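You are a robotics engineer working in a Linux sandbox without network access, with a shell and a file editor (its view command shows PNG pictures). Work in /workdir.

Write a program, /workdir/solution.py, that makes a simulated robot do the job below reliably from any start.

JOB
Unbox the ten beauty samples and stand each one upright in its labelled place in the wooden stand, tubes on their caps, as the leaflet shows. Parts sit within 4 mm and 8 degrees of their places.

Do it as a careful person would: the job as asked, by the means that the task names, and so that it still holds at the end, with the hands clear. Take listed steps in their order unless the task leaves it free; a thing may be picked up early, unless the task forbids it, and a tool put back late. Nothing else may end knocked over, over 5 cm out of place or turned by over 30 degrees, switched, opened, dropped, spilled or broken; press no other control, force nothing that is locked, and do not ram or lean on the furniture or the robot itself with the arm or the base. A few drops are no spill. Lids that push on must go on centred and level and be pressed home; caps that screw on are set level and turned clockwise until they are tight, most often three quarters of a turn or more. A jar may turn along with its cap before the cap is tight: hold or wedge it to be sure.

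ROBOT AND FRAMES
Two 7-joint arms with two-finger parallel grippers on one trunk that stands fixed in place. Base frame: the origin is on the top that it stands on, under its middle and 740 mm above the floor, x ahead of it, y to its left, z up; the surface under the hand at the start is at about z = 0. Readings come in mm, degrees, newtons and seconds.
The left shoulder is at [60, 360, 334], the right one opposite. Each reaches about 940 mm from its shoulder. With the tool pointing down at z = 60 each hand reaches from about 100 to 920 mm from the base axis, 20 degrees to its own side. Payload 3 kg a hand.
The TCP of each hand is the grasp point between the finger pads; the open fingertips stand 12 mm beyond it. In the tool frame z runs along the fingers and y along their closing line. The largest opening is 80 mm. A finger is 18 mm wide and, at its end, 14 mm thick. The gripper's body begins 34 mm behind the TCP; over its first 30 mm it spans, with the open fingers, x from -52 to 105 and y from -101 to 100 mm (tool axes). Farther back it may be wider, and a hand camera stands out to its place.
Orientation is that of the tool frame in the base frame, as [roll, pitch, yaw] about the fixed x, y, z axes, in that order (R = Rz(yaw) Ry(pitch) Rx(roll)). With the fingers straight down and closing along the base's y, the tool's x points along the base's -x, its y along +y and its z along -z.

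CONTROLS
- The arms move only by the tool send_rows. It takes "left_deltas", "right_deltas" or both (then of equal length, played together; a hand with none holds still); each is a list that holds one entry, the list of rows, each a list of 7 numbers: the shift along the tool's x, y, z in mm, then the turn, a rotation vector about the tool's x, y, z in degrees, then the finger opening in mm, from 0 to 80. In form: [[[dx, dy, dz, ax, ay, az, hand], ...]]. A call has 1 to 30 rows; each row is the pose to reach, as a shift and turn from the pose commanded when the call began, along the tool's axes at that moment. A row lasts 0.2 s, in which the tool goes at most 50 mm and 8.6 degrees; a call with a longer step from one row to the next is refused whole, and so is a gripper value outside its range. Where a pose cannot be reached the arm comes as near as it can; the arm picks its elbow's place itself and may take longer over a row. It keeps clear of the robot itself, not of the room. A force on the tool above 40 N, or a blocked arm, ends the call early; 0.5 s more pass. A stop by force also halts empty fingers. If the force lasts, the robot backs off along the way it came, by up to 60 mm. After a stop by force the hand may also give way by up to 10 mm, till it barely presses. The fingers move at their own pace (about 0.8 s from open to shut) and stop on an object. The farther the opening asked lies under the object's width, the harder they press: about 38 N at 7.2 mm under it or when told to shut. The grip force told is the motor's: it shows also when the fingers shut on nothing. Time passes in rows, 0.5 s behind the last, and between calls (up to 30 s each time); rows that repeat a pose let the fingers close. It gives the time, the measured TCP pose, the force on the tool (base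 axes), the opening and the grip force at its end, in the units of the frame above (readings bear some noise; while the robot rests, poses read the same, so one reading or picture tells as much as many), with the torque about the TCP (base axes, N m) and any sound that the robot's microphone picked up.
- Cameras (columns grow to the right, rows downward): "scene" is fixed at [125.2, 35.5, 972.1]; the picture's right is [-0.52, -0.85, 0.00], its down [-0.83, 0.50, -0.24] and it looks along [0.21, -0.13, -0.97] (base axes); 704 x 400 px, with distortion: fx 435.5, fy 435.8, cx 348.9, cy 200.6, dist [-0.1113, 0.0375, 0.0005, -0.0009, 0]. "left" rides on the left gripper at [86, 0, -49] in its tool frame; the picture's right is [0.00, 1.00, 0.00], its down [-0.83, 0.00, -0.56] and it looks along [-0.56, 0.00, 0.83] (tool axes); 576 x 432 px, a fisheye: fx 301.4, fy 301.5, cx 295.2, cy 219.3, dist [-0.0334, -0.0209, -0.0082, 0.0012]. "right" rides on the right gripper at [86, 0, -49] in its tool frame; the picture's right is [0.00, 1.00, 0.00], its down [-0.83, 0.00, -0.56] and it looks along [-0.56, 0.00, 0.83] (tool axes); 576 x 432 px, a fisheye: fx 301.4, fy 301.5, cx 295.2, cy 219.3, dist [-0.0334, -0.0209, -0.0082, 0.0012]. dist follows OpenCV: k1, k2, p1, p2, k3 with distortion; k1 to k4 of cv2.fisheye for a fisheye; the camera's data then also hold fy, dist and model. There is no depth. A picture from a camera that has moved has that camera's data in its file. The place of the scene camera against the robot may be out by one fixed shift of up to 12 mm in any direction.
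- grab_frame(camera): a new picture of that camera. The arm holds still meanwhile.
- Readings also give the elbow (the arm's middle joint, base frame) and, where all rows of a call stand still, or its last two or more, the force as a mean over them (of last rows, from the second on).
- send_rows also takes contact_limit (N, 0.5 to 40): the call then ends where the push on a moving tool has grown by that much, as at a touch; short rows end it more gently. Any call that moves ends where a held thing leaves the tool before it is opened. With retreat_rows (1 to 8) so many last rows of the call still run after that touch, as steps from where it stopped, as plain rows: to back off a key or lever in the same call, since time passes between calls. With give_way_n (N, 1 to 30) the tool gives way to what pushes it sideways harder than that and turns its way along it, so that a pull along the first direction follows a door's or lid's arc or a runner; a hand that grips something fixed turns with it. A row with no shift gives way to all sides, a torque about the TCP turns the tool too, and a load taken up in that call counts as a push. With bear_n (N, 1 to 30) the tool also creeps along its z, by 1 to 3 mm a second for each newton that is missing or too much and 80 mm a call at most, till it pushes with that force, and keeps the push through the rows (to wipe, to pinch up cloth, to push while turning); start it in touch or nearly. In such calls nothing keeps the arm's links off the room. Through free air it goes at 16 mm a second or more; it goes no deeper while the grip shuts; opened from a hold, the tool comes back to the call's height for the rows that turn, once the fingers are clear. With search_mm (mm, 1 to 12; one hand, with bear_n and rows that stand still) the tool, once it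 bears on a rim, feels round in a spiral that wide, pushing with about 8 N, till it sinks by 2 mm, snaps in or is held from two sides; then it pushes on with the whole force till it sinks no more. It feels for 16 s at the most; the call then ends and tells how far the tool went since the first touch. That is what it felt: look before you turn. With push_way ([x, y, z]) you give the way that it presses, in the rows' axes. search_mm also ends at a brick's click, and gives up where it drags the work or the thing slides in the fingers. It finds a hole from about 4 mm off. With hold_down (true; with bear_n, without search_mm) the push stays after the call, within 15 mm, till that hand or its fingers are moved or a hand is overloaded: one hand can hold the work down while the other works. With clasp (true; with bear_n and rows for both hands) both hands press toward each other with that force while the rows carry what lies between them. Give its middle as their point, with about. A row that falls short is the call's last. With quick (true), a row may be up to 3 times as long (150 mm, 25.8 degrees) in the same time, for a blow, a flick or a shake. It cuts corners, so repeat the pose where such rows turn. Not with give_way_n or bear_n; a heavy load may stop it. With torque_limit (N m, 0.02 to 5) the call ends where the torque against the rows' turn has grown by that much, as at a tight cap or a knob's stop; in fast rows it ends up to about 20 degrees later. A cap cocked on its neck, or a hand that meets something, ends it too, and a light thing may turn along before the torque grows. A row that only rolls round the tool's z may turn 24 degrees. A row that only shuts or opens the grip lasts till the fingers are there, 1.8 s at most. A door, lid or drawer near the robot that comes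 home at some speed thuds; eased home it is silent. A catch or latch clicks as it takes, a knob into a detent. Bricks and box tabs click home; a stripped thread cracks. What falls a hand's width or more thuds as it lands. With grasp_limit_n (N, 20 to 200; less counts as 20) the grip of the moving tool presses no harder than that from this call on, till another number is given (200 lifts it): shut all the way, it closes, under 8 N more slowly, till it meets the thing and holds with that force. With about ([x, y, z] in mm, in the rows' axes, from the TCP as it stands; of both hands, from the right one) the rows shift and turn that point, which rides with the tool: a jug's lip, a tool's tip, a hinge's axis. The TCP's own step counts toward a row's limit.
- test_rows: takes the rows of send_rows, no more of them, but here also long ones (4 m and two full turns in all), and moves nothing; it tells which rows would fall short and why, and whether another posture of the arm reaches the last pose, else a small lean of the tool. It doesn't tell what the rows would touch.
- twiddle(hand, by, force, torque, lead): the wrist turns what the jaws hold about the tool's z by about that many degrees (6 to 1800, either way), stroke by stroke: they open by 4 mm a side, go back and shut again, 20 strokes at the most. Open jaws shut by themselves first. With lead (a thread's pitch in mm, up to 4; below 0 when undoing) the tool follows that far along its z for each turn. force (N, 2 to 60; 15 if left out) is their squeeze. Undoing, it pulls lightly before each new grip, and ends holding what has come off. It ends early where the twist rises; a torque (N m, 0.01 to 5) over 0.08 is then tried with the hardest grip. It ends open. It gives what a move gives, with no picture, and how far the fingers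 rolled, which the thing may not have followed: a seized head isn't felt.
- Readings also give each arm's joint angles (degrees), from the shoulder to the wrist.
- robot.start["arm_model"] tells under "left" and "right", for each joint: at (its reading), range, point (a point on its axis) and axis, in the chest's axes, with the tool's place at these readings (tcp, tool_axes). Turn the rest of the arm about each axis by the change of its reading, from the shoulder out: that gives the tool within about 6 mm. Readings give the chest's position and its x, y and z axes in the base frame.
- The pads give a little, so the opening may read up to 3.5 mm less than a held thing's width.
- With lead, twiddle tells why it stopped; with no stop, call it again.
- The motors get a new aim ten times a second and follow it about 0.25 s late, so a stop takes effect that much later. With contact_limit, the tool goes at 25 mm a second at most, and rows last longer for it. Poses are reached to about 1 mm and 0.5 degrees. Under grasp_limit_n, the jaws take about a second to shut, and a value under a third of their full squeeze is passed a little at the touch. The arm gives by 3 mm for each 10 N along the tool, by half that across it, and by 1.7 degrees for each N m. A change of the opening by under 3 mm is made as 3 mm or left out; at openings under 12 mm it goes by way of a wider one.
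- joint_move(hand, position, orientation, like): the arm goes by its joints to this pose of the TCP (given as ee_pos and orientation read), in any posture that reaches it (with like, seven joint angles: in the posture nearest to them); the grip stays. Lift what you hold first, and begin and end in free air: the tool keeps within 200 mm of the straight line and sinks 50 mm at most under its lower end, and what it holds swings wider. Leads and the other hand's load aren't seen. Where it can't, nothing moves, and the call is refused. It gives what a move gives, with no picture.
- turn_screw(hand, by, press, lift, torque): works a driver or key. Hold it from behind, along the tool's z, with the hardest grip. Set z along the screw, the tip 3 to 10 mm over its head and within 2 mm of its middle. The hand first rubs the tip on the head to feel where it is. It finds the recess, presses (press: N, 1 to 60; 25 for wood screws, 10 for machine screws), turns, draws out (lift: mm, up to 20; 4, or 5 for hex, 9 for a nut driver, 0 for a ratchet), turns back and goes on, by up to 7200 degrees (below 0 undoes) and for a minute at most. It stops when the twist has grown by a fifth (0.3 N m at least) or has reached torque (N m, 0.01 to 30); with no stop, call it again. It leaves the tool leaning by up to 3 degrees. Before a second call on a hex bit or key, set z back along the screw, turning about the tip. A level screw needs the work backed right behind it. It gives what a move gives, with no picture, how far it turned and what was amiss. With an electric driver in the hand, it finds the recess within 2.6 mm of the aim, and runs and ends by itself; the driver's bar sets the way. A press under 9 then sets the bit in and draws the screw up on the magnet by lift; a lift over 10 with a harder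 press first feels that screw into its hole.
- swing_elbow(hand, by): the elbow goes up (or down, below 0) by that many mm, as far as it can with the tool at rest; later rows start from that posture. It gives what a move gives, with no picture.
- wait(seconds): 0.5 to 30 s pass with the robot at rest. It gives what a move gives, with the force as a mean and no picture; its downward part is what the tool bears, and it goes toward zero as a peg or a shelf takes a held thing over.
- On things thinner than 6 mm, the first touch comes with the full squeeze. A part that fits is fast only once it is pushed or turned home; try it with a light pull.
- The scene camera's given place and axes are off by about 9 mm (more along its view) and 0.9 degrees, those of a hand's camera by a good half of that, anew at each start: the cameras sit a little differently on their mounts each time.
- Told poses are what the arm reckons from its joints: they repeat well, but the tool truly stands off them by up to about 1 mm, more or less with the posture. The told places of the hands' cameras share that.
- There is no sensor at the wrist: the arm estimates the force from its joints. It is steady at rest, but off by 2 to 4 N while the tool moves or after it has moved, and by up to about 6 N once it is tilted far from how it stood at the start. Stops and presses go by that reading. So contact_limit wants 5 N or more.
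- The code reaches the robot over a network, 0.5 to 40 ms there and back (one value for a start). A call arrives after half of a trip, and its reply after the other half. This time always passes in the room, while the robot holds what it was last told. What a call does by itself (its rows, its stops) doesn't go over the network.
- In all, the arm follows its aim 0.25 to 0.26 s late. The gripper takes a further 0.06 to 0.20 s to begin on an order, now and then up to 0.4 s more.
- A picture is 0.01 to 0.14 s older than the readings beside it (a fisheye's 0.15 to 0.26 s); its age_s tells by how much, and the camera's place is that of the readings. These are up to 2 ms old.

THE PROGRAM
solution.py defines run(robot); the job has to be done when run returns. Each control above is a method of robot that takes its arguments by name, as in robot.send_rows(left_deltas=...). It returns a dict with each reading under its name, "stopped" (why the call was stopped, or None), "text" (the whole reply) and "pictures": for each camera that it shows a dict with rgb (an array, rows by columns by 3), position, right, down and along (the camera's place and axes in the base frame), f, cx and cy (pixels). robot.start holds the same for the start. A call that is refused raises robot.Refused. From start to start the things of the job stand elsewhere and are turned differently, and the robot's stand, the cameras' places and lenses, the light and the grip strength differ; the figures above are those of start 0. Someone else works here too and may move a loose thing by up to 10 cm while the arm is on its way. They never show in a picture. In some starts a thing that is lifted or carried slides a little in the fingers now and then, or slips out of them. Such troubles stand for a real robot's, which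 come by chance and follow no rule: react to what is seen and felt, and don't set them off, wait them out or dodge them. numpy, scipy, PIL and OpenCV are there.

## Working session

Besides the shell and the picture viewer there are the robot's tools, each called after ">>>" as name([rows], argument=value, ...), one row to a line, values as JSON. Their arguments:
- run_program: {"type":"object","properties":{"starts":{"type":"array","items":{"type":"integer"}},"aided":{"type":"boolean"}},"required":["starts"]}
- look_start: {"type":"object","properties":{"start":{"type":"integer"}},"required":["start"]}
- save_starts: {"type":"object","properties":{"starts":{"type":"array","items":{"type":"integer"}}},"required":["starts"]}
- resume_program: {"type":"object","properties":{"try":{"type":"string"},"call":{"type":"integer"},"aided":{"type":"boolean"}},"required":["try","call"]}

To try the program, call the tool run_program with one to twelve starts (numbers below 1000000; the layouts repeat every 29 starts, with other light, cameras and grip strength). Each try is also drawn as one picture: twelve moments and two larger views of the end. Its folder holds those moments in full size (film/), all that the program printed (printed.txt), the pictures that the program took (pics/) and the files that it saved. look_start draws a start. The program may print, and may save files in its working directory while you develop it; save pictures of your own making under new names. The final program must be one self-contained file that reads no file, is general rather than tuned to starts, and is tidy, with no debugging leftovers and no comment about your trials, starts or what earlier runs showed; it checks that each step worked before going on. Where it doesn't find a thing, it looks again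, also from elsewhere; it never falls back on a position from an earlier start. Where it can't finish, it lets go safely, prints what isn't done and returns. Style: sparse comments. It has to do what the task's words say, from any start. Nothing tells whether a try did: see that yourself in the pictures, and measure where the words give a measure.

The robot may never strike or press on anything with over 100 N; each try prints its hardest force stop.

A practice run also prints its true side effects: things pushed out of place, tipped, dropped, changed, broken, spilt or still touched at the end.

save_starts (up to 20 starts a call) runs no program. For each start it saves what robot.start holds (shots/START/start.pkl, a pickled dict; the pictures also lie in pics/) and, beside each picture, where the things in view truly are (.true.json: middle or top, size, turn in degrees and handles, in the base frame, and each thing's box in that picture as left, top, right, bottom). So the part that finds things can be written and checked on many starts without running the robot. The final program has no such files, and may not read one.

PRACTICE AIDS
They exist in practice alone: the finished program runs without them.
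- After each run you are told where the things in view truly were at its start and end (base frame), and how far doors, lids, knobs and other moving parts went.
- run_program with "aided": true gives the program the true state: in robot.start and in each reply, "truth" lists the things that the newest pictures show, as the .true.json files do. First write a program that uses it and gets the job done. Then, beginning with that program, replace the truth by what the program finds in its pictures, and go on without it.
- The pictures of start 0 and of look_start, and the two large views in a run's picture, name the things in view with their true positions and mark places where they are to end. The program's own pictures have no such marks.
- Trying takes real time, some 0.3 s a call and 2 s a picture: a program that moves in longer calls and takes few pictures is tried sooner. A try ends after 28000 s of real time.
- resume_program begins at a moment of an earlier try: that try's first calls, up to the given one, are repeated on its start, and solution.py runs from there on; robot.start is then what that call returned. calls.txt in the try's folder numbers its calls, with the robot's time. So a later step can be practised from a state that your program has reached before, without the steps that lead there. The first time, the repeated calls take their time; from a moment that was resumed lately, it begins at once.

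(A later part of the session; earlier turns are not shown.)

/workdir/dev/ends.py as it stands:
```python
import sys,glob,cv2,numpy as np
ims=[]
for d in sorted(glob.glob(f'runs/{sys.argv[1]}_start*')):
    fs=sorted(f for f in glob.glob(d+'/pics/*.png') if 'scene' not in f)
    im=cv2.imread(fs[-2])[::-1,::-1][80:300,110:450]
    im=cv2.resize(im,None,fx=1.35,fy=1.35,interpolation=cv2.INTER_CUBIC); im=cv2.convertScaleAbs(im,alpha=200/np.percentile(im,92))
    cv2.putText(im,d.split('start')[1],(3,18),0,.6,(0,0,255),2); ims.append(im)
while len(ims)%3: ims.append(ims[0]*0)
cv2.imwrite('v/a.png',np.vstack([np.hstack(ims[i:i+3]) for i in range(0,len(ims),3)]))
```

```bash
cd /workdir && sed -n 1,360p solution.py
```

```text
"""Stands the ten beauty samples from the box in the wooden stand, in the leaflet's order.

Lengths are in mm, angles in degrees, poses are 4 x 4 matrices in the base frame.
"""
import heapq
import itertools
from collections import Counter, namedtuple
from contextlib import contextmanager, suppress
from functools import cache, cached_property

import cv2
import numpy as np
from scipy.spatial import ConvexHull
from scipy.spatial.transform import Rotation

X, Y, Z = 0, 1, 2
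UP = np.array([0.0, 0.0, 1.0])


class Setback(Exception):
    """A step did not work out."""


class Surprise(Exception):
    """A thing is not where it was thought to be."""


# ---------------------------------------------------------------- geometry

def rot(axis, degrees):
    angle = np.radians(np.asarray(degrees, float))
    i, j = (axis + 1) % 3, (axis + 2) % 3
    matrix = np.zeros(angle.shape + (3, 3))
    matrix[..., axis, axis] = 1
    matrix[..., i, i] = matrix[..., j, j] = np.cos(angle)
    matrix[..., j, i] = np.sin(angle)
    matrix[..., i, j] = -np.sin(angle)
    return matrix


def pose(place=(0, 0, 0), turn=np.eye(3)):
    place, turn = np.asarray(place, float), np.asarray(turn, float)
    frame = np.zeros(np.broadcast_shapes(place.shape[:-1], turn.shape[:-2]) + (4, 4))
    frame[..., :3, :3], frame[..., :3, 3], frame[..., 3, 3] = turn, place, 1
    return frame


def spun(axis, degrees):
    return pose(turn=rot(axis, degrees))


def inverse(frame):
    return np.linalg.inv(frame)


def carry(frame, points):
    return np.asarray(points, float) @ np.swapaxes(frame[..., :3, :3], -1, -2) + frame[..., None, :3, 3]


def times(matrices, vectors):
    return np.einsum('...ij,...j->...i', matrices, np.asarray(vectors, float))


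def raised(frame, height):
    return pose(height * UP) @ frame


def bearing_of(vector):
    return np.degrees(np.arctan2(vector[Y], vector[X]))


def levelled(frame):
    return pose(frame[:3, 3] * (1, 1, 0), rot(Z, bearing_of(frame[:, X])))


def from_step(step):
    """The pose that a shift and a rotation vector stand for."""
    step = np.asarray(step, float)
    return pose(step[..., :3], Rotation.from_rotvec(step[..., 3:], degrees=True).as_matrix())


def step_between(start, end):
    change = inverse(start) @ end
    return np.r_[change[:3, 3], Rotation.from_matrix(change[:3, :3]).as_rotvec(degrees=True)]


def size(vectors):
    return np.linalg.norm(vectors, axis=-1)


def unit(vectors):
    return vectors / (size(vectors)[..., None] + 1e-12)


def tilt_of(frame):
    return np.degrees(np.arccos(np.clip(frame[2, 2], -1, 1)))


def grid(*axes):
    return np.stack(np.meshgrid(*axes, indexing='ij'), -1).reshape(-1, len(axes)).astype(float)


BEVELS = unit(np.delete(grid(*[(-1, 0, 1)] * 3), 13, 0))


class Hull:
    """A convex solid."""

    def __init__(self, corners, colour=None):
        self.corners, self.colour = np.asarray(corners, float), colour
        hull = ConvexHull(self.corners)
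        self.faces, self.face_normals = self.corners[hull.simplices], hull.equations[:, :3]
        self.normals = np.unique(np.vstack([self.face_normals, BEVELS]).round(4), axis=0)
        self.extent = (self.corners @ self.normals.T).max(0)
        low, high = self.corners.min(0), self.corners.max(0)
        self.middle, self.half = (low + high) / 2, (high - low) / 2
        face, side = np.nonzero(hull.neighbors > np.arange(len(hull.neighbors))[:, None])
        flanks = self.face_normals[np.c_[face, hull.neighbors[face, side]]]
        bent = size(flanks[:, 0] - flanks[:, 1]) > 1e-3
        self.edges = self.faces[face[:, None], (side[:, None] + (1, 2)) % 3][bent]
        self.flanks = flanks[bent]
        self.sharp = size(self.flanks[:, 0] - self.flanks[:, 1]) > 0.7

    def distance(self, points):
        return (points @ self.normals.T - self.extent).max(-1)

    def hides(self, eye, points):
        """Whether the lines of sight from the eye to the points pass through the solid."""
        room = self.extent - 0.2 - self.normals @ eye
        rate = (points - eye) @ self.normals.T + 1e-9
        enter = np.where(rate < 0, room / rate, 0).max(-1)
        return np.maximum(enter, 0) < np.minimum(np.where(rate > 0, room / rate, 1).min(-1), 1)

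    def seen_edges(self, eye):
        """(edges, whether each is part of the contour) of the contour and the creases that face the eye."""
        facing = times(self.flanks, eye - self.edges[:, 0]) > 0
        contour = facing[:, 0] != facing[:, 1]
        seen = contour | (facing[:, 0] & (size(self.flanks[:, 0] - self.flanks[:, 1]) > 1))
        return self.edges[seen], contour[seen]

    @cache
    def skin(self, spacing):
        """Points spread over the surface, and the normals there."""
        points, normals = [self.corners], [unit(self.corners - self.middle)]
        for face, normal in zip(self.faces, self.face_normals):
            shares = np.linspace(0, 1, int(2 * size(face - np.roll(face, 1, 0)).max() / spacing) + 2)
            shares = grid(shares, shares)
            points.append(face[0] + shares[shares.sum(1) < 1.001] @ (face[1:] - face[0]))
            normals.append(np.tile(normal, (len(points[-1]), 1)))
        points, normals = np.vstack(points), np.vstack(normals)
        kept = np.unique(np.round(points / spacing), axis=0, return_index=True)[1]
        return points[kept], normals[kept]


def block(x, y, z, colour=None):
    return Hull(grid(x, y, z), colour)


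def circle(sides):
    angles = np.arange(sides) * 2 * np.pi / sides
    return np.c_[np.cos(angles), np.sin(angles)] / np.cos(np.pi / sides) ** 0.67


SQUARE = np.array([(1, 1), (-1, 1), (-1, -1), (1, -1)])
ROUNDED_SQUARE = np.vstack([SQUARE * corner for corner in ((1, 0.72), (0.915, 0.915), (0.72, 1))])


def lofted(colour, shape, *sections):
    """A solid through sections (z, half depth, half width) of the shape."""
    return Hull(np.vstack([np.c_[shape * half, np.full(len(shape), z)] for z, *half in sections]), colour)


def barrel(colour, low, high, diameter, upper_diameter=None):
    foot, top = diameter / 2, (upper_diameter or diameter) / 2
    return lofted(colour, circle(24), (low, foot, foot), (high, top, top))


def placed(frame, hulls):
    return [(frame, hull) for hull in hulls]


def hidden(eye, points, solids):
    found, sights = np.zeros(len(points), bool), unit(points - eye)
    for frame, hull in solids:
        turn, place = frame[:3, :3], frame[:3, 3]
        toward = turn @ hull.middle + place - eye
        near = np.flatnonzero(~found & (size(np.cross(sights, toward)) < size(hull.half)))
        if len(near):
            found[near] = hull.hides((eye - place) @ turn, (points[near] - place) @ turn)
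    return found


def distances(points, solids):
    return np.min([hull.distance(carry(inverse(frame), points)) for frame, hull in solids], 0)


def clearance(points, radii, solids, enough=40.0):
    """The least gap between balls and placed solids, counted up to enough."""
    gap = enough
    if solids:
        radii = np.broadcast_to(radii, len(points))
        low, high = points.min(0) - radii.max(), points.max(0) + radii.max()
        for frame, hull in solids:
            turn, place = frame[:3, :3], frame[:3, 3]
            middle, half = turn @ hull.middle + place, abs(turn) @ hull.half + max(gap, 0)
            if (middle + half > low).all() and (middle - half < high).all():
                near = np.flatnonzero(abs(points[:, Z] - middle[Z]) - radii < half[Z])
                for axis in (X, Y):
                    near = near[abs(points[near, axis] - middle[axis]) - radii[near] < half[axis]]
                if len(near):
                    gap = min(gap, (hull.distance((points[near] - place) @ turn) - radii[near]).min())
    return gap


# ---------------------------------------------------------------- the things
# A thing's frame is at the middle of its foot, with z up and its label facing -x.

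Hole = namedtuple('Hole', 'x y top depth width round')
HOLE_DEPTH = 20
BOX_TOP, FOAM_TOP, POCKET_FLOOR = 34, 24, 4
SACHET_LEAN = pose((1.3, 0, 0), rot(Y, 2.5))
ANY_WAY, BOTH_WAYS, BY_FACES = range(0, 360, 5), (0, 90, 180, 270), (90, 270)


class Thing:
    """symmetry: the turn about z that leaves its shape alone; marks: (colour, edges, directions away from it)."""

    def __init__(self, name, hulls, symmetry=360, marks=()):
        self.name, self.hulls, self.symmetry, self.marks = name, hulls, symmetry, marks
        self.pose = self.last_pose = None
        self.corners = np.vstack([hull.corners for hull in hulls])
        self.girth = 2 * np.ptp(self.corners, axis=0).sum()
        self.length = self.corners[:, Z].max()
        self.rests = [pose()]
        self.colour = next((hull.colour for hull in hulls if hull.colour not in ('white', 'gold')), 'white')
        self.coloured = [hull for hull in hulls if hull.colour == self.colour]

    def solids(self):
        return [] if self.pose is None else placed(self.pose, self.hulls)

    def middle(self, at):
        return carry(at, [self.length / 2 * UP])[..., 0, :]

    def twins(self, at):
        """The poses in which it fills the same space."""
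        return at[None]

    def forget(self):
        if self.pose is not None:
            self.pose, self.last_pose = None, self.pose


class Sample(Thing):
    """packed: its pose in the box; ways, heights: where the fingers can hold it from above."""

    def __init__(self, name, hulls, hole, packed, symmetry, ways, heights):
        super().__init__(name, hulls, symmetry)
        self.hole, self.packed, self.ways, self.heights = hole, packed, ways, heights
        self.skin = np.vstack([hull.skin(4)[0] for hull in hulls])
        self.thin = self.corners[:, X].max() < 5
        self.seat = pose((hole.x, hole.y, hole.top - HOLE_DEPTH)) @ (SACHET_LEAN if self.thin else pose())
        turns = [pose(), spun(Y, max(90, tilt_of(packed)))]
        if symmetry == 180 and not self.thin:
            turns.append(spun(Y, 90) @ spun(Z, 90))
        if symmetry == 10 or len(hulls) == 1:
            turns.append(spun(Y, 180))
        self.foot_hold = 11 if len(hulls) > 1 and not self.thin else 26
        self.soft = 'carton' in name or self.thin
        self.reversible = len({hull.colour for hull in hulls}) == 1
        self.rests = [raised(turn, -carry(turn, self.corners)[:, Z].min()) for turn in turns]
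        self.flips = [end @ spun(Z, turn) for end in (pose(), pose(self.length * UP, rot(X, 180))) for turn in (0, 180)]
        self.printed = np.array([1, 1 if self.thin or hole.round else -1, -1, -1])
        self.ink = 3.0 * self.printed
        self.done = self.tried = False
        self.failures = Counter()

    def twins(self, at):
        ends = self.flips[:1 + 2 * self.reversible:2]
        return np.array([at @ end @ spun(Z, turn) for end in ends for turn in range(0, 360, self.symmetry)])

    def heading(self):
        """Points on the print that marks its top, and their normal; printed tells which flips of it bear print."""
        if self.hole.round:
            return grid(range(-10, 11, 2), range(-10, 11, 2), [self.length]), UP
        depth, width, length = self.corners.max(0)
        return grid([-depth], np.linspace(-0.55, 0.55, 20) * width, np.linspace(0.77, 0.88, 6) * length), -np.eye(3)[X]


def solids_of(things):
    return [solid for thing in things for solid in thing.solids()]


def sachet(width, thickness, length):
    pillow = [(0.05, 0.15), (0.2, 0.68), (0.35, 0.95), (0.5, 1), (0.65, 0.95), (0.8, 0.68), (0.95, 0.15)]
    return [block((-0.4, 0.4), (-width / 2, width / 2), (0, length), 'cream'),
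            lofted('cream', circle(12), *[(z * length, t * thickness / 2, width / 2 - 4) for z, t in pillow])]


def tube(colour, diameter, cap, width, length):
    radius = diameter / 2
    belly = np.array([(cap, radius, radius), (length, 0.5, width / 2)]).T @ (0.68, 0.32) + (0, 0.2, 0.45)
    return [barrel('white', 0.5, cap, diameter),
            lofted(colour, circle(24), (cap, radius, radius), belly, (length, 0.5, width / 2))]


def make_samples():
    def pocket(x, y):
        return pose((x, y, POCKET_FLOOR))

    def lying(x, y, z, tilt):
        return pose((x, y, z), rot(Y, tilt))

    return [
        Sample('large sachet', sachet(75, 8, 100), Hole(45, 98.5, 46, 9.6, 80, False),
               pocket(90, 85), 180, BY_FACES, (88, 92, 96)),
        Sample('small sachet', sachet(60, 6, 80), Hole(45, 12, 46, 8.6, 65, False),
               pocket(90, -95), 180, BY_FACES, (70, 74, 78)),
        Sample('shampoo can', [barrel('blue', 1, 76, 35.2), barrel('white', 76, 106, 34.6)],
               Hole(46.4, -58.4, 46, 38, 38, True), pocket(88, -8), 10, ANY_WAY, (92, 98)),
        Sample('mask tube', tube('mint', 27.2, 21.5, 41.2, 95), Hole(46.5, -118.7, 46, 30, 30, True),
               lying(-108, 90, 40.5, 99), 180, BOTH_WAYS, (76, 82, 88)),
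        Sample('hand cream', tube('pink', 22.2, 20, 33.3, 85), Hole(-30, 123.5, 28, 25, 25, True),
               lying(-104, -88, 38.5, 99), 180, BOTH_WAYS, (68, 74, 80)),
        Sample('nail polish', [lofted('orange', ROUNDED_SQUARE, (0, 14, 14), (34, 14, 14), (36, 13, 13)),
                               barrel('black', 36, 68, 15.2, 13.8)],
               Hole(-30, 71.1, 28, 31, 31, False), pocket(28, -100), 90, ANY_WAY, (58, 62, 66)),
        Sample('scent vial', [barrel('yellow', 0, 44, 17.2), barrel('gold', 44, 64, 16)],
               Hole(-30, 24, 28, 20, 20, True), pocket(30, 100), 10, ANY_WAY, (56, 60, 64)),
        Sample('lipstick', [block((-10, 10), (-10, 10), (0, 28), 'gold'), block((-10, 10), (-10, 10), (28, 70), 'red')],
               Hole(-30, -18.1, 28, 23, 23, False), pocket(28, -35), 90, BOTH_WAYS, (60, 64, 68, 71)),
        Sample('lip balm', [lofted('purple', circle(24), (0, 16, 16), (1, 17, 17), (36.8, 17, 17), (38, 15.8, 15.8))],
               Hole(-30, -67.4, 28, 37, 37, True), pocket(28, 35), 10, ANY_WAY, (36, 39, 42)),
        Sample('serum carton', [block((-10, 10), (-15.8, 15.8), (0, 75), 'white')],
               Hole(-30, -122.6, 28, 23, 35, False), lying(-100.5, 0, 34, 90), 180, BOTH_WAYS, (62, 67, 72)),
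    ]


def rim(hole):
    shape = circle(32) if hole.round else SQUARE
    corners = np.c_[shape * (hole.depth / 2, hole.width / 2) + (hole.x, hole.y), np.full(len(shape), hole.top)]
    edges = np.stack([corners, np.roll(corners, -1, 0)], 1)
    return 'wood', edges, unit(np.cross(UP, edges[:, 1] - edges[:, 0]))


STAND = [block((-75, 0), (-150, 150), (0, 28), 'wood'), block((0, 75), (-150, 150), (0, 46), 'wood')]
BOX = ([block((-125, 125), (-142, 142), (0, FOAM_TOP), 'dark')]
       + [block((x - 1.5, x + 1.5), (-145, 145), (0, BOX_TOP), 'rose') for x in (-126.5, 126.5)]
       + [block((-128, 128), (y - 1.5, y + 1.5), (0, BOX_TOP), 'rose') for y in (-143.5, 143.5)])
FOAM_SPOTS = grid([-55], (-70, -35, 0, 35, 70), [FOAM_TOP])
LEAFLET_WIDTH, LEAFLET_LEAN = 420, 27
LEAFLET = [block((0, 180), (-235, 235), (0, 300))]
WALL = [block((0, 300), (-1500, 1500), (0, 1500))]
ROOM = placed(pose(), [block((-300, 1500), (-1500, 1500), (-100, 0)),
                       block((-150, 55), (-50, 65), (0, 200)), block((-300, 10), (-30, 45), (200, 700))])
ARM_BASE = barrel(None, 0, 130, 200)
TOPMOST = 135
UNEXPLORED = placed(pose(), [block((100, 800), (-900, 900), (0, TOPMOST))])
FAR_SIDE = placed(pose(), [block((480, 800), (-900, 900), (0, 270)), block((670, 970), (-1500, 1500), (0, 1500))])
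```

```bash
cd /workdir && ls runs/045_start341 runs/047_start351; head -c 1500 runs/045_start341/printed.txt; echo; sed -n 854,1130p solution.py
```

```text
runs/045_start341:
calls.txt
film
film.png
pics
printed.txt
solution.py

runs/047_start351:
calls.pkl
calls.txt
film
film.png
log.pkl
pics
printed.txt
solution.py
trace.txt
All ten samples stand in their places.

# ---------------------------------------------------------------- planning

# way: the turn of the hand about the sample's axis; pitch: its lean about the fingers' closing line.
Grasp = namedtuple('Grasp', 'way pitch height back aside', defaults=(0, 0))
Reach = namedtuple('Reach', 'arm grasp top other_posture')
Put = namedtuple('Put', 'reach at drop')
Shove = namedtuple('Shove', 'reach tool shift pressing')
Meeting = namedtuple('Meeting', 'giver_posture taker_posture grasp')
SAFE_HEIGHT = TOPMOST + 30
TAKE_PLAY, RELEASE_PLAY = 4.5, 2.0
STANDOFF, LEAD_IN = 70, 40
REGRASP_COST, PRESS_COST = 22, 14
BETWEEN_ARMS = (380, 0, 0)
MEETINGS = grid((340, 420, 500), (-70, 0, 70), range(0, 81, 20), range(-50, 51, 25), (-35, 0, 35))
PRESSES = grid((0.5, 0.25, 0.75), (0, -5, 5), range(0, 360, 15), (0, -8, 8, -16, 16, -30, 30))
PUSHES = grid((0.35, 0.7), (0, -7, 7), range(0, 360, 90), (0, -10, 10, -20, 20, -30, 30))
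WANTED_GAPS = (22, 22, 42, TOPMOST + 10)


def hold_of(grasp):
    """The tool's pose in the sample's frame."""
    return pose(grasp.height * UP, rot(Z, grasp.way) @ rot(Y, grasp.pitch) @ DOWN) @ pose((grasp.aside, 0, -grasp.back))


def grasp_of(hold):
    way = np.degrees(np.arctan2(-hold[X, Y], hold[Y, Y]))
    lean = rot(Z, -way) @ hold[:3, :3] @ DOWN
    aside, _, ahead = (hold[:3, 3] * (1, 1, 0)) @ hold[:3, :3]
    return Grasp(way, np.degrees(np.arctan2(lean[X, Z], lean[Z, Z])), hold[Z, 3], -ahead, aside)


def turned(grasp, turn):
    return grasp._replace(way=(grasp.way + turn) % 360)


def sector(arm, grasp):
    return arm, round(grasp.way / 45) % 8, abs(grasp.pitch) > 50


def backed(tool, distance):
    return tool @ pose(-distance * UP)


def withdrawn(tool, distance):
    """The pose moved upward within the plane between the fingers."""
    return pose(distance * unit(UP - tool[:3, Y] * tool[Z, Y])) @ tool


def width_at_pads(sample, hold):
    points = carry(inverse(hold), sample.skin)
    between = (abs(points[:, X]) < 10) & (points[:, Z] > -9) & (points[:, Z] < FINGERTIP + 1)
    return np.ptp(points[between, Y]) if between.any() else 0.0


def by_edges(sample, hold):
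    """Whether it is a sachet held across its width, which gives in the grip."""
    return sample.thin and abs(hold[Y, Y]) > 0.7


def meeting_play(sample, given):
    """A sachet that is held by its edges bows, so the other hand has to open wider."""
    return TAKE_PLAY + 9 * by_edges(sample, given)


def fits_fingers(sample, hold, opening):
    width = width_at_pads(sample, hold)
    return opening > 0.4 and width > 0 and -4.5 < width - opening - PAD_GIVE < 4.5 + 10 * by_edges(sample, hold)


@cache
def opening_for(sample, grasp, play, upright=0):
    """The opening that lets the fingers slide on and off; upright: 1 or -1 if they do so along the sample's axis."""
    along = sample.skin[:, Z] - grasp.height
    passed = (abs(along) < 15) | (along * upright > 0) | (along * np.cos(np.radians(grasp.pitch)) > 0.64 * abs(along))
    width = 2 * abs(sample.skin[passed] @ hold_of(grasp)[:3, Y]).max()
    return float(np.clip(width + 2 * play, 14, 80))


@cache
def palm_clears(sample, grasp):
    palm = carry(hold_of(grasp), grid((-21, 0, 21), (-20, 0, 20), [-34]))
    return min(clearance(palm, 0, placed(pose(), sample.hulls)),
               clearance(sample.corners, 0, placed(hold_of(grasp), PALM[:3]))) > 3


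def presses(sample):
    """Yields (cost, tool) for the shut fingers on top of a lying sample."""
    skin, across = carry(sample.pose, sample.skin), unit(np.cross(sample.pose[:3, Z], UP))
    for along, aside, turn, lean in PRESSES:
        spot = carry(sample.pose, [along * sample.length * UP])[0]
        spot[Z] = skin[size((skin - spot)[:, :2]) < 14, Z].max()
        tool = backed(pose(spot + aside * across, rot(Z, turn) @ rot(Y, lean) @ DOWN), FINGERTIP)
        yield PRESS_COST + abs(lean) / 6 + abs(aside) + 12 * abs(along - 0.5), tool


def pushes(sample, bearing):
    """Yields (cost, tool) for the shut fingers just behind a lying sample, seen along the bearing."""
    frame = pose(sample.middle(sample.pose), rot(Z, bearing))
    skin = carry(inverse(frame) @ sample.pose, sample.skin)
    askew = abs(np.sin(np.radians(2 * (bearing - bearing_of(sample.pose[:3, Z])))))
    low, thickness = skin[:, Z].min(), np.ptp(skin[:, Z])
    for height, aside, turn, lean in PUSHES if thickness > 12 else ():
        tool = pose((0, aside, 0), rot(Z, turn) @ rot(Y, lean) @ DOWN)
        tips = carry(tool, np.vstack([FINGER_SKIN, FINGER_SKIN * (1, -1, 1)]))
        lift = low + min(height * thickness, 20) - tips[:, Z].min()
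        tips = tips[tips[:, Z] + lift < low + thickness + 3]
        met = skin[(skin[:, Y] > tips[:, Y].min() - 3) & (skin[:, Y] < tips[:, Y].max() + 3)]
        behind = met[:, X].min() - 5 - tips[:, X].max()
        cost = 10 * askew + 4 * height + abs(lean) / 6 + abs(aside) / 2 + 2 * bool(turn % 180)
        yield cost, frame @ pose((behind, 0, lift)) @ tool


def shove_kind(sample, pressing):
    return pressing, *np.round(sample.middle(sample.pose)[:2] / 40)


def crowding(gap):
    return np.inf if gap < 1 else max(0.0, 8 - gap) ** 2 / 3 + 10 / gap ** 2


def by_cost(options, *stages):
    """Yields (cost, option), cheapest first; the stages' costs are worked out only as needed."""
    heap = [(cost, 0, index, option) for index, (cost, option) in enumerate(options)]
    heapq.heapify(heap)
    while heap:
        cost, stage, index, option = heapq.heappop(heap)
        if stage == len(stages):
            yield cost, option
        elif (extra := stages[stage](*option)) < np.inf:
            heapq.heappush(heap, (cost + extra, stage + 1, index, option))


class Planner:
    """Knows what stands where, and finds grasps and ways that touch nothing."""

    def __init__(self, robot):
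        self.robot = robot
        self.arms = [Arm(robot, name) for name in ('right', 'left')]
        self.samples = make_samples()
        self.stand = Thing('stand', STAND, marks=[rim(sample.hole) for sample in self.samples])
        self.box, self.leaflet, self.wall = Thing('box', BOX, 180), Thing('leaflet', LEAFLET), Thing('wall', WALL)
        self.unexplored, self.free_spots = [], []
        self.room = ROOM + placed(pose(robot.start['pictures']['scene']['position']), [block(*[(-50, 50)] * 3)])
        self.room += [(pose(arm.shoulder * (1, 1, 0) - (10, 0, 0)), ARM_BASE) for arm in self.arms]
        self.random = np.random.default_rng(0)
        self.parked = {arm: self.parking(arm) for arm in self.arms}

    def other(self, arm):
        return self.arms[arm is self.arms[0]]

    def holding(self, sample):
        return next((arm for arm in self.arms if arm.held is sample), None)

    def supports(self):
        return self.room + self.unexplored + self.stand.solids() + self.box.solids()

    def neighbours(self, but=None):
        skipped = [but] + [arm.held for arm in self.arms]
        return solids_of(thing for thing in [self.leaflet, self.wall] + self.samples if thing not in skipped)

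    def obstacles(self, but=None):
        return self.supports() + self.neighbours(but)

    def parking(self, arm):
        """Postures in which the arm keeps out of the other's way."""
        low, high = (-20, 0, 135, 0, 65, -45), (-46, 0, 120, 0, 68, -45)
        postures = np.array([(-55, *low), (-30, *low), (-55, *high), (-30, *high), (0, *high), (0, *low)], float)
        gaps = [min(clearance(*arm.balls(joints, 80), self.room),
                    clearance(arm.links(joints)[8:], LINK_RADII[8:], self.room)) for joints in postures]
        return [joints for joints, gap in zip(postures, gaps) if gap > max(gaps) - 10]

    def gap_between(self, arm, joints, other_joints, load=None, hands=True):
        other = self.other(arm)
        links, other_links = arm.links(joints), other.links(other_joints)
        gap = (gaps_to_links(links, other_links) - LINK_RADII).min()
        if gap > 300:
            return gap
        points, radii = arm.balls(joints, arm.asked, load)
        other_hand = hand_solids(other.tool_at(other_joints), other.asked)
        gap = min(gap, gaps_to_links(points[::3], other_links).min(), clearance(links, LINK_RADII, other_hand, 80))
        if hands and other.held:
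            other_hand += placed(other.tool_at(other_joints) @ inverse(other.hold), other.held.hulls)
        return min(gap, clearance(points[::2], radii[::2], other_hand, 80)) if hands else gap

    def gap_of_links(self, arm, joints, obstacles, load=None):
        links = arm.links(joints)
        return min(clearance(links[8:], LINK_RADII[8:], obstacles),
                   (gaps_to_links(links[-4:], links[:11]) - LINK_RADII[-4:]).min(),
                   gaps_to_links(arm.balls(joints, 80, load)[0][::3], links[:12]).min())

    def gaps_all_round(self, arm, joints, obstacles):
        """The room left round the hand, round the links, toward the other arm and above the table."""
        points, radii = arm.balls(joints, arm.asked, arm.load())
        return np.array([clearance(points[::2], radii[::2], obstacles),
                         self.gap_of_links(arm, joints, obstacles, arm.load()),
                         self.gap_between(arm, joints, self.other(arm).joints, arm.load()),
                         points[:, Z].min()])

    def route(self, arm, goal, direct=True):
        """Postures that lead to the goal by straight, free lines in joint space."""
        start, obstacles = arm.joints, self.obstacles()
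        at_start, at_goal = (self.gaps_all_round(arm, end, obstacles) for end in (start, goal))
        needed = np.min([WANTED_GAPS, at_start - 3, at_goal - 3], 0)
        if at_goal.min() < 2:
            raise Setback(f'no room for the {arm.name} arm')

        def free(first, second):
            count = int(abs(second - first)[:6].max() / 4 + abs(second - first)[6] / 12) + 3
            return all((self.gaps_all_round(arm, joints, obstacles) >= needed).all()
                       for joints in self.random.permutation(np.linspace(first, second, count)[1:]))

        if direct and free(start, goal):
            return [goal]
        trees = [[start]], [[goal]]
        for count in range(600):
            grown, facing = trees[count % 2], trees[1 - count % 2]
            via = start + self.random.uniform() * (goal - start) + self.random.normal(0, min(8 + count / 4, 45), 7)
            branch = min(grown, key=lambda path: size(path[-1] - via))
            via = branch[-1] + (via - branch[-1]) * min(1, self.random.uniform(30, 120) / size(via - branch[-1]))
            if arm.margin(via).min() > 8 and abs(via[4]) < 130 and free(branch[-1], via):
                grown.append(branch + [via])
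                link = min(facing, key=lambda path: size(path[-1] - via))
                if free(via, link[-1]):
                    path = (branch + [via] + link[::-1])[::-1 if count % 2 else 1]
                    for index in range(len(path) - 2, 0, -1):
                        if len(path) > 3 and free(path[index - 1], path[index + 1]):
                            del path[index]
                    return path[1:]
        raise Setback(f'no free way for the {arm.name} arm')

    def column(self, arm, tool, lowest, obstacles):
        """(cost, top posture, other arm's posture) for the way straight up from a pose, till all is cleared."""
        for extra, rise in ((0, max(SAFE_HEIGHT - lowest, STANDOFF + 10)), (4, STANDOFF + 25)):
            if found := arm.follow([raised(tool, share * rise) for share in (0, 0.33, 0.66, 1)]):
                break
        else:
            return np.inf, None, None
        strain, postures = found
        best = -np.inf, None
        for aside in self.parked[self.other(arm)]:
            gap = min(self.gap_between(arm, joints, aside) for joints in postures[::3])
            if gap > best[0] + 8:
                best = gap, aside
            if gap >= 60:
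                break
        gap = min(best[0], *(self.gap_of_links(arm, joints, obstacles) for joints in postures[::3]))
        return extra + strain + crowding(gap / 3.5) + max(0, 50 - best[0]) / 5, postures[-1], best[1]

    def reaches(self, sample, at, play):
        """Cost functions for holding the sample at a pose: room for the hand, and the arm's posture."""
        supports, neighbours = self.supports(), self.neighbours(sample)
        lowest = carry(at, sample.corners)[:, Z].min()

        @cache
        def room(grasp, drop=0):
            tool, gaps = raised(at @ hold_of(grasp), drop), []
            for each in [tool] + [withdrawn(tool, LEAD_IN)] * int(abs(tool[Z, Y]) > 0.1):
                balls = hand_balls(each, opening_for(sample, grasp, play, round(at[Z, Z])))
                gaps += [clearance(*balls, neighbours, 8), 3 * (clearance(*balls, supports, 4) - 0.7)]
            return crowding(min(gaps))

        @cache
        def posture(arm, grasp):
            tool = at @ hold_of(grasp)
            cost, top, aside = self.column(arm, tool, lowest, supports + neighbours)
            blind = hidden(carry(raised(tool, 35), [CAMERA_PLACE])[0], raised(at, 30)[None, :3, 3], neighbours).any()
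            return cost + 4 * blind + 10 * sample.failures[sector(arm, grasp)], top, aside

        return room, posture

    def turns(self, sample):
        """(cost, turn): a sample may stand turned where its shape allows, though label to the front is best."""
        return [(12.0 * (turn != 0), turn) for turn in range(0, 360, max(sample.symmetry, 30))]

    def placings(self, sample, options):
        """Of options (cost, arm, grasp), yields (cost, put) for those that can stand the sample in its place."""
        seat = self.stand.pose @ sample.seat
```

View /workdir/start0/pics/000_scene.png

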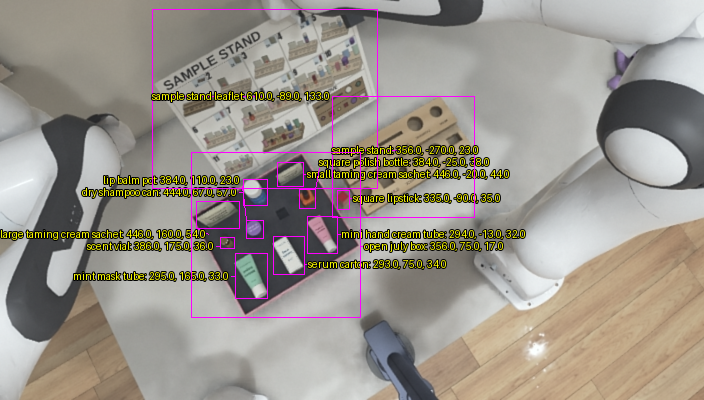

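>>> run_program(starts=[369,370,371,372,373,374,375,376,377,378])

```text
start 369: the program ran to its end; ended at 625 s after 386 calls; force stops 0; side effects: none; picture: runs/049_start369/film.png
truly, at the start (base frame, mm): large taming cream sachet middle [446.0, 210.0, 54.0], turned -90.0 degrees; small taming cream sachet middle [446.0, 30.0, 44.0], turned -90.0 degrees; dry shampoo can middle [444.0, 117.0, 57.0], turned -90.0 degrees; mint mask tube middle [295.0, 215.0, 33.0], turned -90.0 degrees; mini hand cream tube middle [294.0, 37.0, 32.0], turned -90.0 degrees; square polish bottle middle [384.0, 25.0, 38.0], turned -90.0 degrees; scent vial middle [386.0, 225.0, 36.0], turned -90.0 degrees; square lipstick middle [384.0, 90.0, 39.0], turned -90.0 degrees; lip balm pot middle [384.0, 160.0, 23.0], turned -90.0 degrees; serum carton middle [293.0, 125.0, 34.0], turned -90.0 degrees; sample stand leaflet middle [616.0, -60.0, 133.0], turned -95.0 degrees; sample stand middle [356.0, -220.0, 23.0], turned -90.0 degrees; open july box middle [356.0, 125.0, 17.0], turned -90.0 degrees
truly, at the end (base frame, mm): large taming cream sachet middle [400.0, -121.0, 76.0], turned -90.0 degrees; small taming cream sachet middle [400.0, -208.0, 66.0], turned -90.0 degrees; dry shampoo can middle [402.0, -277.0, 79.0], turned -95.0 degrees; mint mask tube middle [402.0, -338.0, 74.0], turned -90.0 degrees; mini hand cream tube middle [326.0, -97.0, 51.0], turned -89.0 degrees; square polish bottle middle [326.0, -149.0, 42.0], turned -88.0 degrees; scent vial middle [325.0, -196.0, 40.0], turned -90.0 degrees; square lipstick middle [326.0, -238.0, 43.0], turned -90.0 degrees; lip balm pot middle [326.0, -287.0, 27.0], turned -88.0 degrees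; serum carton middle [326.0, -342.0, 46.0], turned -90.0 degrees
All ten samples stand in their places.

start 370: the program ran to its end; ended at 774 s after 456 calls; force stops 0; side effects: none; picture: runs/049_start370/film.png
truly, at the start (base frame, mm): large taming cream sachet middle [396.0, 160.0, 54.0], turned -90.0 degrees; small taming cream sachet middle [396.0, -20.0, 44.0], turned -90.0 degrees; dry shampoo can middle [394.0, 67.0, 57.0], turned -90.0 degrees; mint mask tube middle [245.0, 165.0, 33.0], turned -90.0 degrees; mini hand cream tube middle [244.0, -13.0, 32.0], turned -90.0 degrees; square polish bottle middle [334.0, -25.0, 38.0], turned -90.0 degrees; scent vial middle [336.0, 175.0, 36.0], turned -90.0 degrees; square lipstick middle [334.0, 40.0, 39.0], turned -90.0 degrees; lip balm pot middle [334.0, 110.0, 23.0], turned -90.0 degrees; serum carton middle [243.0, 75.0, 34.0], turned -90.0 degrees; sample stand leaflet middle [577.0, -72.0, 133.0], turned -90.0 degrees; sample stand middle [306.0, -270.0, 23.0], turned -90.0 degrees
truly, at the end (base frame, mm): large taming cream sachet middle [350.0, -172.0, 76.0], turned -90.0 degrees; small taming cream sachet middle [350.0, -258.0, 66.0], turned -90.0 degrees; dry shampoo can middle [351.0, -328.0, 79.0], turned -92.0 degrees; mint mask tube middle [352.0, -388.0, 74.0], turned -90.0 degrees; mini hand cream tube middle [276.0, -147.0, 51.0], turned -89.0 degrees; square polish bottle middle [276.0, -199.0, 42.0], turned -91.0 degrees; scent vial middle [276.0, -246.0, 40.0], turned -88.0 degrees; square lipstick middle [276.0, -288.0, 43.0], turned -90.0 degrees; lip balm pot middle [276.0, -337.0, 27.0], turned -92.0 degrees; serum carton middle [276.0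, -392.0, 46.0], turned -90.0 degrees
the hand cream left the fingers
All ten samples stand in their places.

start 371: the program ran to its end; ended at 604 s after 378 calls; force stops 0; side effects: none; picture: runs/049_start371/film.png
truly, at the start (base frame, mm): large taming cream sachet middle [446.0, 210.0, 54.0], turned -90.0 degrees; small taming cream sachet middle [446.0, 30.0, 44.0], turned -90.0 degrees; dry shampoo can middle [444.0, 117.0, 57.0], turned -90.0 degrees; mint mask tube middle [295.0, 215.0, 33.0], turned -90.0 degrees; mini hand cream tube middle [294.0, 37.0, 32.0], turned -90.0 degrees; square polish bottle middle [384.0, 25.0, 38.0], turned -90.0 degrees; scent vial middle [386.0, 225.0, 36.0], turned -90.0 degrees; square lipstick middle [384.0, 90.0, 39.0], turned -90.0 degrees; lip balm pot middle [384.0, 160.0, 23.0], turned -90.0 degrees; serum carton middle [293.0, 125.0, 34.0], turned -90.0 degrees; sample stand leaflet middle [616.0, -89.0, 133.0], turned -92.0 degrees; sample stand middle [356.0, -220.0, 23.0], turned -90.0 degrees; open july box middle [356.0, 125.0, 17.0], turned -90.0 degrees
truly, at the end (base frame, mm): large taming cream sachet middle [400.0, -121.0, 76.0], turned -90.0 degrees; small taming cream sachet middle [400.0, -207.0, 66.0], turned -90.0 degrees; dry shampoo can middle [403.0, -278.0, 79.0], turned -89.0 degrees; mint mask tube middle [402.0, -338.0, 74.0], turned -90.0 degrees; mini hand cream tube middle [326.0, -97.0, 51.0], turned -90.0 degrees; square polish bottle middle [326.0, -149.0, 42.0], turned -91.0 degrees; scent vial middle [326.0, -196.0, 40.0], turned -89.0 degrees; square lipstick middle [326.0, -238.0, 43.0], turned -90.0 degrees; lip balm pot middle [326.0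, -287.0, 27.0], turned -90.0 degrees; serum carton middle [327.0, -341.0, 46.0], turned -90.0 degrees
All ten samples stand in their places.

start 372: the program ran to its end; ended at 667 s after 405 calls; force stops 0; side effects: none; picture: runs/049_start372/film.png
truly, at the start (base frame, mm): large taming cream sachet middle [446.0, 310.0, 54.0], turned -90.0 degrees; small taming cream sachet middle [446.0, 130.0, 44.0], turned -90.0 degrees; dry shampoo can middle [444.0, 217.0, 57.0], turned -90.0 degrees; mint mask tube middle [295.0, 315.0, 33.0], turned -90.0 degrees; mini hand cream tube middle [294.0, 137.0, 32.0], turned -90.0 degrees; square polish bottle middle [384.0, 125.0, 38.0], turned -90.0 degrees; scent vial middle [386.0, 325.0, 36.0], turned -90.0 degrees; square lipstick middle [384.0, 190.0, 39.0], turned -90.0 degrees; lip balm pot middle [384.0, 260.0, 23.0], turned -90.0 degrees; serum carton middle [293.0, 225.0, 34.0], turned -90.0 degrees; sample stand leaflet middle [620.0, 19.0, 133.0], turned -93.0 degrees; open july box middle [356.0, 225.0, 17.0], turned -90.0 degrees; sample stand middle [356.0, -120.0, 23.0], turned -90.0 degrees
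truly, at the end (base frame, mm): large taming cream sachet middle [401.0, -23.0, 76.0], turned -91.0 degrees; small taming cream sachet middle [400.0, -109.0, 66.0], turned -91.0 degrees; dry shampoo can middle [401.0, -179.0, 79.0], turned -93.0 degrees; mint mask tube middle [400.0, -239.0, 74.0], turned -90.0 degrees; mini hand cream tube middle [326.0, 3.0, 51.0], turned -91.0 degrees; square polish bottle middle [326.0, -49.0, 42.0], turned -91.0 degrees; scent vial middle [325.0, -96.0, 40.0], turned -88.0 degrees; square lipstick middle [325.0, -137.0, 43.0], turned -89.0 degrees; lip balm pot middle [326.0, -187.0, 27.0], turned -91.0 degrees; serum carton middle [324.0, -242.0, 46.0], turned -91.0 degrees
the small sachet has slid in the fingers
All ten samples stand in their places.

start 373: the program ran to its end; ended at 752 s after 435 calls; force stops 0; side effects: none; picture: runs/049_start373/film.png
truly, at the start (base frame, mm): large taming cream sachet middle [396.0, 110.0, 54.0], turned -90.0 degrees; small taming cream sachet middle [396.0, -70.0, 44.0], turned -90.0 degrees; dry shampoo can middle [394.0, 17.0, 57.0], turned -90.0 degrees; mint mask tube middle [245.0, 115.0, 33.0], turned -90.0 degrees; mini hand cream tube middle [244.0, -63.0, 32.0], turned -90.0 degrees; square polish bottle middle [334.0, -75.0, 38.0], turned -90.0 degrees; scent vial middle [336.0, 125.0, 36.0], turned -90.0 degrees; square lipstick middle [321.0, -139.0, 35.0], turned -148.0 degrees; lip balm pot middle [334.0, 60.0, 23.0], turned -90.0 degrees; serum carton middle [243.0, 25.0, 34.0], turned -90.0 degrees; sample stand leaflet middle [574.0, -113.0, 133.0], turned -88.0 degrees; sample stand middle [306.0, -320.0, 23.0], turned -90.0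 degrees
truly, at the end (base frame, mm): large taming cream sachet middle [350.0, -223.0, 76.0], turned -90.0 degrees; small taming cream sachet middle [351.0, -309.0, 66.0], turned -90.0 degrees; dry shampoo can middle [352.0, -377.0, 79.0], turned -91.0 degrees; mint mask tube middle [352.0, -438.0, 74.0], turned -92.0 degrees; mini hand cream tube middle [275.0, -197.0, 51.0], turned -90.0 degrees; square polish bottle middle [276.0, -249.0, 42.0], turned -91.0 degrees; scent vial middle [275.0, -296.0, 40.0], turned -90.0 degrees; square lipstick middle [276.0, -338.0, 43.0], turned -180.0 degrees; lip balm pot middle [276.0, -387.0, 27.0], turned -88.0 degrees; serum carton middle [276.0, -442.0, 46.0], turned -90.0 degrees
All ten samples stand in their places.

start 374: the program ran to its end; ended at 672 s after 399 calls; force stops 0; side effects: none; picture: runs/049_start374/film.png
truly, at the start (base frame, mm): large taming cream sachet middle [396.0, 310.0, 54.0], turned -90.0 degrees; small taming cream sachet middle [396.0, 130.0, 44.0], turned -90.0 degrees; dry shampoo can middle [394.0, 217.0, 57.0], turned -90.0 degrees; mint mask tube middle [245.0, 315.0, 33.0], turned -90.0 degrees; mini hand cream tube middle [244.0, 137.0, 32.0], turned -90.0 degrees; square polish bottle middle [334.0, 125.0, 38.0], turned -90.0 degrees; scent vial middle [336.0, 325.0, 36.0], turned -90.0 degrees; square lipstick middle [334.0, 190.0, 39.0], turned -90.0 degrees; lip balm pot middle [334.0, 260.0, 23.0], turned -90.0 degrees; serum carton middle [243.0, 225.0, 34.0], turned -90.0 degrees; sample stand leaflet middle [557.0, 60.0, 133.0], turned -92.0 degrees; sample stand middle [306.0, -120.0, 23.0], turned -90.0 degrees
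truly, at the end (base frame, mm): large taming cream sachet middle [350.0, -22.0, 76.0], turned -90.0 degrees; small taming cream sachet middle [350.0, -108.0, 66.0], turned -90.0 degrees; dry shampoo can middle [351.0, -178.0, 79.0], turned -88.0 degrees; mint mask tube middle [352.0, -239.0, 74.0], turned -96.0 degrees; mini hand cream tube middle [276.0, 3.0, 51.0], turned -88.0 degrees; square polish bottle middle [276.0, -48.0, 42.0], turned -91.0 degrees; scent vial middle [276.0, -96.0, 40.0], turned -87.0 degrees; square lipstick middle [276.0, -138.0, 43.0], turned -90.0 degrees; lip balm pot middle [276.0, -186.0, 27.0], turned 147.0 degrees; serum carton middle [275.0, -242.0, 46.0], turned -90.0 degrees
All ten samples stand in their places.

start 375: the program ran to its end; ended at 788 s after 458 calls; force stops 0; side effects: none; picture: runs/049_start375/film.png
truly, at the start (base frame, mm): large taming cream sachet middle [396.0, 260.0, 54.0], turned -90.0 degrees; small taming cream sachet middle [396.0, 80.0, 44.0], turned -90.0 degrees; dry shampoo can middle [394.0, 167.0, 57.0], turned -90.0 degrees; mint mask tube middle [245.0, 265.0, 33.0], turned -90.0 degrees; mini hand cream tube middle [244.0, 87.0, 32.0], turned -90.0 degrees; square polish bottle middle [334.0, 75.0, 38.0], turned -90.0 degrees; scent vial middle [351.0, 361.0, 8.0], turned 1.0 degrees; square lipstick middle [334.0, 140.0, 39.0], turned -90.0 degrees; lip balm pot middle [334.0, 210.0, 23.0], turned -90.0 degrees; serum carton middle [243.0, 175.0, 34.0], turned -90.0 degrees; sample stand leaflet middle [568.0, 41.0, 133.0], turned -87.0 degrees; open july box middle [306.0, 175.0, 17.0], turned -90.0 degrees; sample stand middle [306.0, -170.0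, 23.0], turned -90.0 degrees
truly, at the end (base frame, mm): large taming cream sachet middle [350.0, -71.0, 76.0], turned -90.0 degrees; small taming cream sachet middle [351.0, -157.0, 66.0], turned -90.0 degrees; dry shampoo can middle [351.0, -228.0, 79.0], turned -93.0 degrees; mint mask tube middle [353.0, -288.0, 74.0], turned -90.0 degrees; mini hand cream tube middle [276.0, -47.0, 51.0], turned -89.0 degrees; square polish bottle middle [276.0, -98.0, 42.0], turned -90.0 degrees; scent vial middle [276.0, -146.0, 40.0], turned -111.0 degrees; square lipstick middle [276.0, -187.0, 43.0], turned -90.0 degrees; lip balm pot middle [277.0, -237.0, 27.0], turned -93.0 degrees; serum carton middle [275.0, -292.0, 46.0], turned -90.0 degrees
the lipstick left the fingers
the serum carton left the fingers
All ten samples stand in their places.

start 376: the program ran to its end; ended at 738 s after 433 calls; force stops 0; side effects: none; picture: runs/049_start376/film.png
truly, at the start (base frame, mm): large taming cream sachet middle [396.0, 310.0, 54.0], turned -90.0 degrees; small taming cream sachet middle [396.0, 130.0, 44.0], turned -90.0 degrees; dry shampoo can middle [394.0, 217.0, 57.0], turned -90.0 degrees; mint mask tube middle [245.0, 315.0, 33.0], turned -90.0 degrees; mini hand cream tube middle [244.0, 137.0, 32.0], turned -90.0 degrees; square polish bottle middle [276.0, 59.0, 34.0], turned -85.0 degrees; scent vial middle [336.0, 325.0, 36.0], turned -90.0 degrees; square lipstick middle [354.0, 64.0, 35.0], turned 42.0 degrees; lip balm pot middle [334.0, 260.0, 23.0], turned -90.0 degrees; serum carton middle [243.0, 225.0, 34.0], turned -90.0 degrees; sample stand leaflet middle [573.0, 95.0, 133.0], turned -92.0 degrees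; open july box middle [306.0, 225.0, 17.0], turned -90.0 degrees; sample stand middle [306.0, -120.0, 23.0], turned -90.0 degrees
truly, at the end (base frame, mm): large taming cream sachet middle [350.0, -21.0, 76.0], turned -90.0 degrees; small taming cream sachet middle [351.0, -109.0, 66.0], turned -90.0 degrees; dry shampoo can middle [352.0, -177.0, 79.0], turned -92.0 degrees; mint mask tube middle [352.0, -239.0, 74.0], turned -92.0 degrees; mini hand cream tube middle [276.0, 4.0, 51.0], turned -90.0 degrees; square polish bottle middle [276.0, -49.0, 42.0], turned -91.0 degrees; scent vial middle [276.0, -95.0, 40.0], turned -89.0 degrees; square lipstick middle [276.0, -138.0, 43.0], turned 90.0 degrees; lip balm pot middle [276.0, -187.0, 27.0], turned 119.0 degrees; serum carton middle [276.0, -242.0, 46.0], turned -90.0 degrees
All ten samples stand in their places.

start 377: the program ran to its end; ended at 634 s after 393 calls; force stops 0; side effects: none; picture: runs/049_start377/film.png
truly, at the start (base frame, mm): large taming cream sachet middle [446.0, 160.0, 54.0], turned -90.0 degrees; small taming cream sachet middle [446.0, -20.0, 44.0], turned -90.0 degrees; dry shampoo can middle [444.0, 67.0, 57.0], turned -90.0 degrees; mint mask tube middle [295.0, 165.0, 33.0], turned -90.0 degrees; mini hand cream tube middle [294.0, -13.0, 32.0], turned -90.0 degrees; square polish bottle middle [384.0, -25.0, 38.0], turned -90.0 degrees; scent vial middle [386.0, 175.0, 36.0], turned -90.0 degrees; square lipstick middle [335.0, -90.0, 35.0], turned -166.0 degrees; lip balm pot middle [384.0, 110.0, 23.0], turned -90.0 degrees; serum carton middle [293.0, 75.0, 34.0], turned -90.0 degrees; sample stand leaflet middle [610.0, -89.0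, 133.0], turned -89.0 degrees; sample stand middle [356.0, -270.0, 23.0], turned -90.0 degrees; open july box middle [356.0, 75.0, 17.0], turned -90.0 degrees
truly, at the end (base frame, mm): large taming cream sachet middle [400.0, -173.0, 76.0], turned -90.0 degrees; small taming cream sachet middle [400.0, -257.0, 66.0], turned -90.0 degrees; dry shampoo can middle [401.0, -328.0, 79.0], turned -90.0 degrees; mint mask tube middle [402.0, -388.0, 74.0], turned -90.0 degrees; mini hand cream tube middle [326.0, -147.0, 51.0], turned -89.0 degrees; square polish bottle middle [326.0, -199.0, 42.0], turned -91.0 degrees; scent vial middle [325.0, -246.0, 40.0], turned -90.0 degrees; square lipstick middle [326.0, -287.0, 43.0], turned -91.0 degrees; lip balm pot middle [326.0, -337.0, 27.0], turned -89.0 degrees; serum carton middle [326.0, -392.0, 46.0], turned -90.0 degrees
All ten samples stand in their places.

start 378: the program ran to its end; ended at 700 s after 418 calls; force stops 0; side effects: none; picture: runs/049_start378/film.png
truly, at the start (base frame, mm): large taming cream sachet middle [396.0, 210.0, 54.0], turned -90.0 degrees; small taming cream sachet middle [396.0, 30.0, 44.0], turned -90.0 degrees; dry shampoo can middle [394.0, 117.0, 57.0], turned -90.0 degrees; mint mask tube middle [245.0, 215.0, 33.0], turned -90.0 degrees; mini hand cream tube middle [244.0, 37.0, 32.0], turned -90.0 degrees; square polish bottle middle [334.0, 25.0, 38.0], turned -90.0 degrees; scent vial middle [336.0, 225.0, 36.0], turned -90.0 degrees; square lipstick middle [272.0, -40.0, 35.0], turned -21.0 degrees; lip balm pot middle [334.0, 160.0, 23.0], turned -90.0 degrees; serum carton middle [243.0, 125.0, 34.0], turned -90.0 degrees; sample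 stand leaflet middle [560.0, -70.0, 133.0], turned -88.0 degrees
truly, at the end (base frame, mm): large taming cream sachet middle [350.0, -121.0, 76.0], turned -90.0 degrees; small taming cream sachet middle [350.0, -207.0, 66.0], turned -91.0 degrees; dry shampoo can middle [352.0, -277.0, 79.0], turned -90.0 degrees; mint mask tube middle [352.0, -338.0, 74.0], turned -90.0 degrees; mini hand cream tube middle [275.0, -97.0, 51.0], turned -89.0 degrees; square polish bottle middle [276.0, -149.0, 42.0], turned -90.0 degrees; scent vial middle [276.0, -196.0, 40.0], turned -92.0 degrees; square lipstick middle [275.0, -239.0, 43.0], turned 0.0 degrees; lip balm pot middle [276.0, -288.0, 27.0], turned -91.0 degrees; serum carton middle [276.0, -343.0, 46.0], turned -90.0 degrees
All ten samples stand in their places.
```

```bash
cd /workdir && md5sum solution.py keep/good2.py runs/049_start369/solution.py && dev/py dev/ends.py 049 && ls -la v/a.png && for d in runs/049_*; do echo "$d: $(tr '\n' '|' < $d/printed.txt)"; done
```

```text
be62f4fcbc903c70a3de1ca801b69ea0  solution.py
be62f4fcbc903c70a3de1ca801b69ea0  keep/good2.py
be62f4fcbc903c70a3de1ca801b69ea0  runs/049_start369/solution.py
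-rw-r--r-- 1 agent agent 1932238 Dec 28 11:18 v/a.png
runs/049_start369: All ten samples stand in their places.|
runs/049_start370: the hand cream left the fingers|All ten samples stand in their places.|
runs/049_start371: All ten samples stand in their places.|
runs/049_start372: the small sachet has slid in the fingers|All ten samples stand in their places.|
runs/049_start373: All ten samples stand in their places.|
runs/049_start374: All ten samples stand in their places.|
runs/049_start375: the lipstick left the fingers|the serum carton left the fingers|All ten samples stand in their places.|
runs/049_start376: All ten samples stand in their places.|
runs/049_start377: All ten samples stand in their places.|
runs/049_start378: All ten samples stand in their places.|
```

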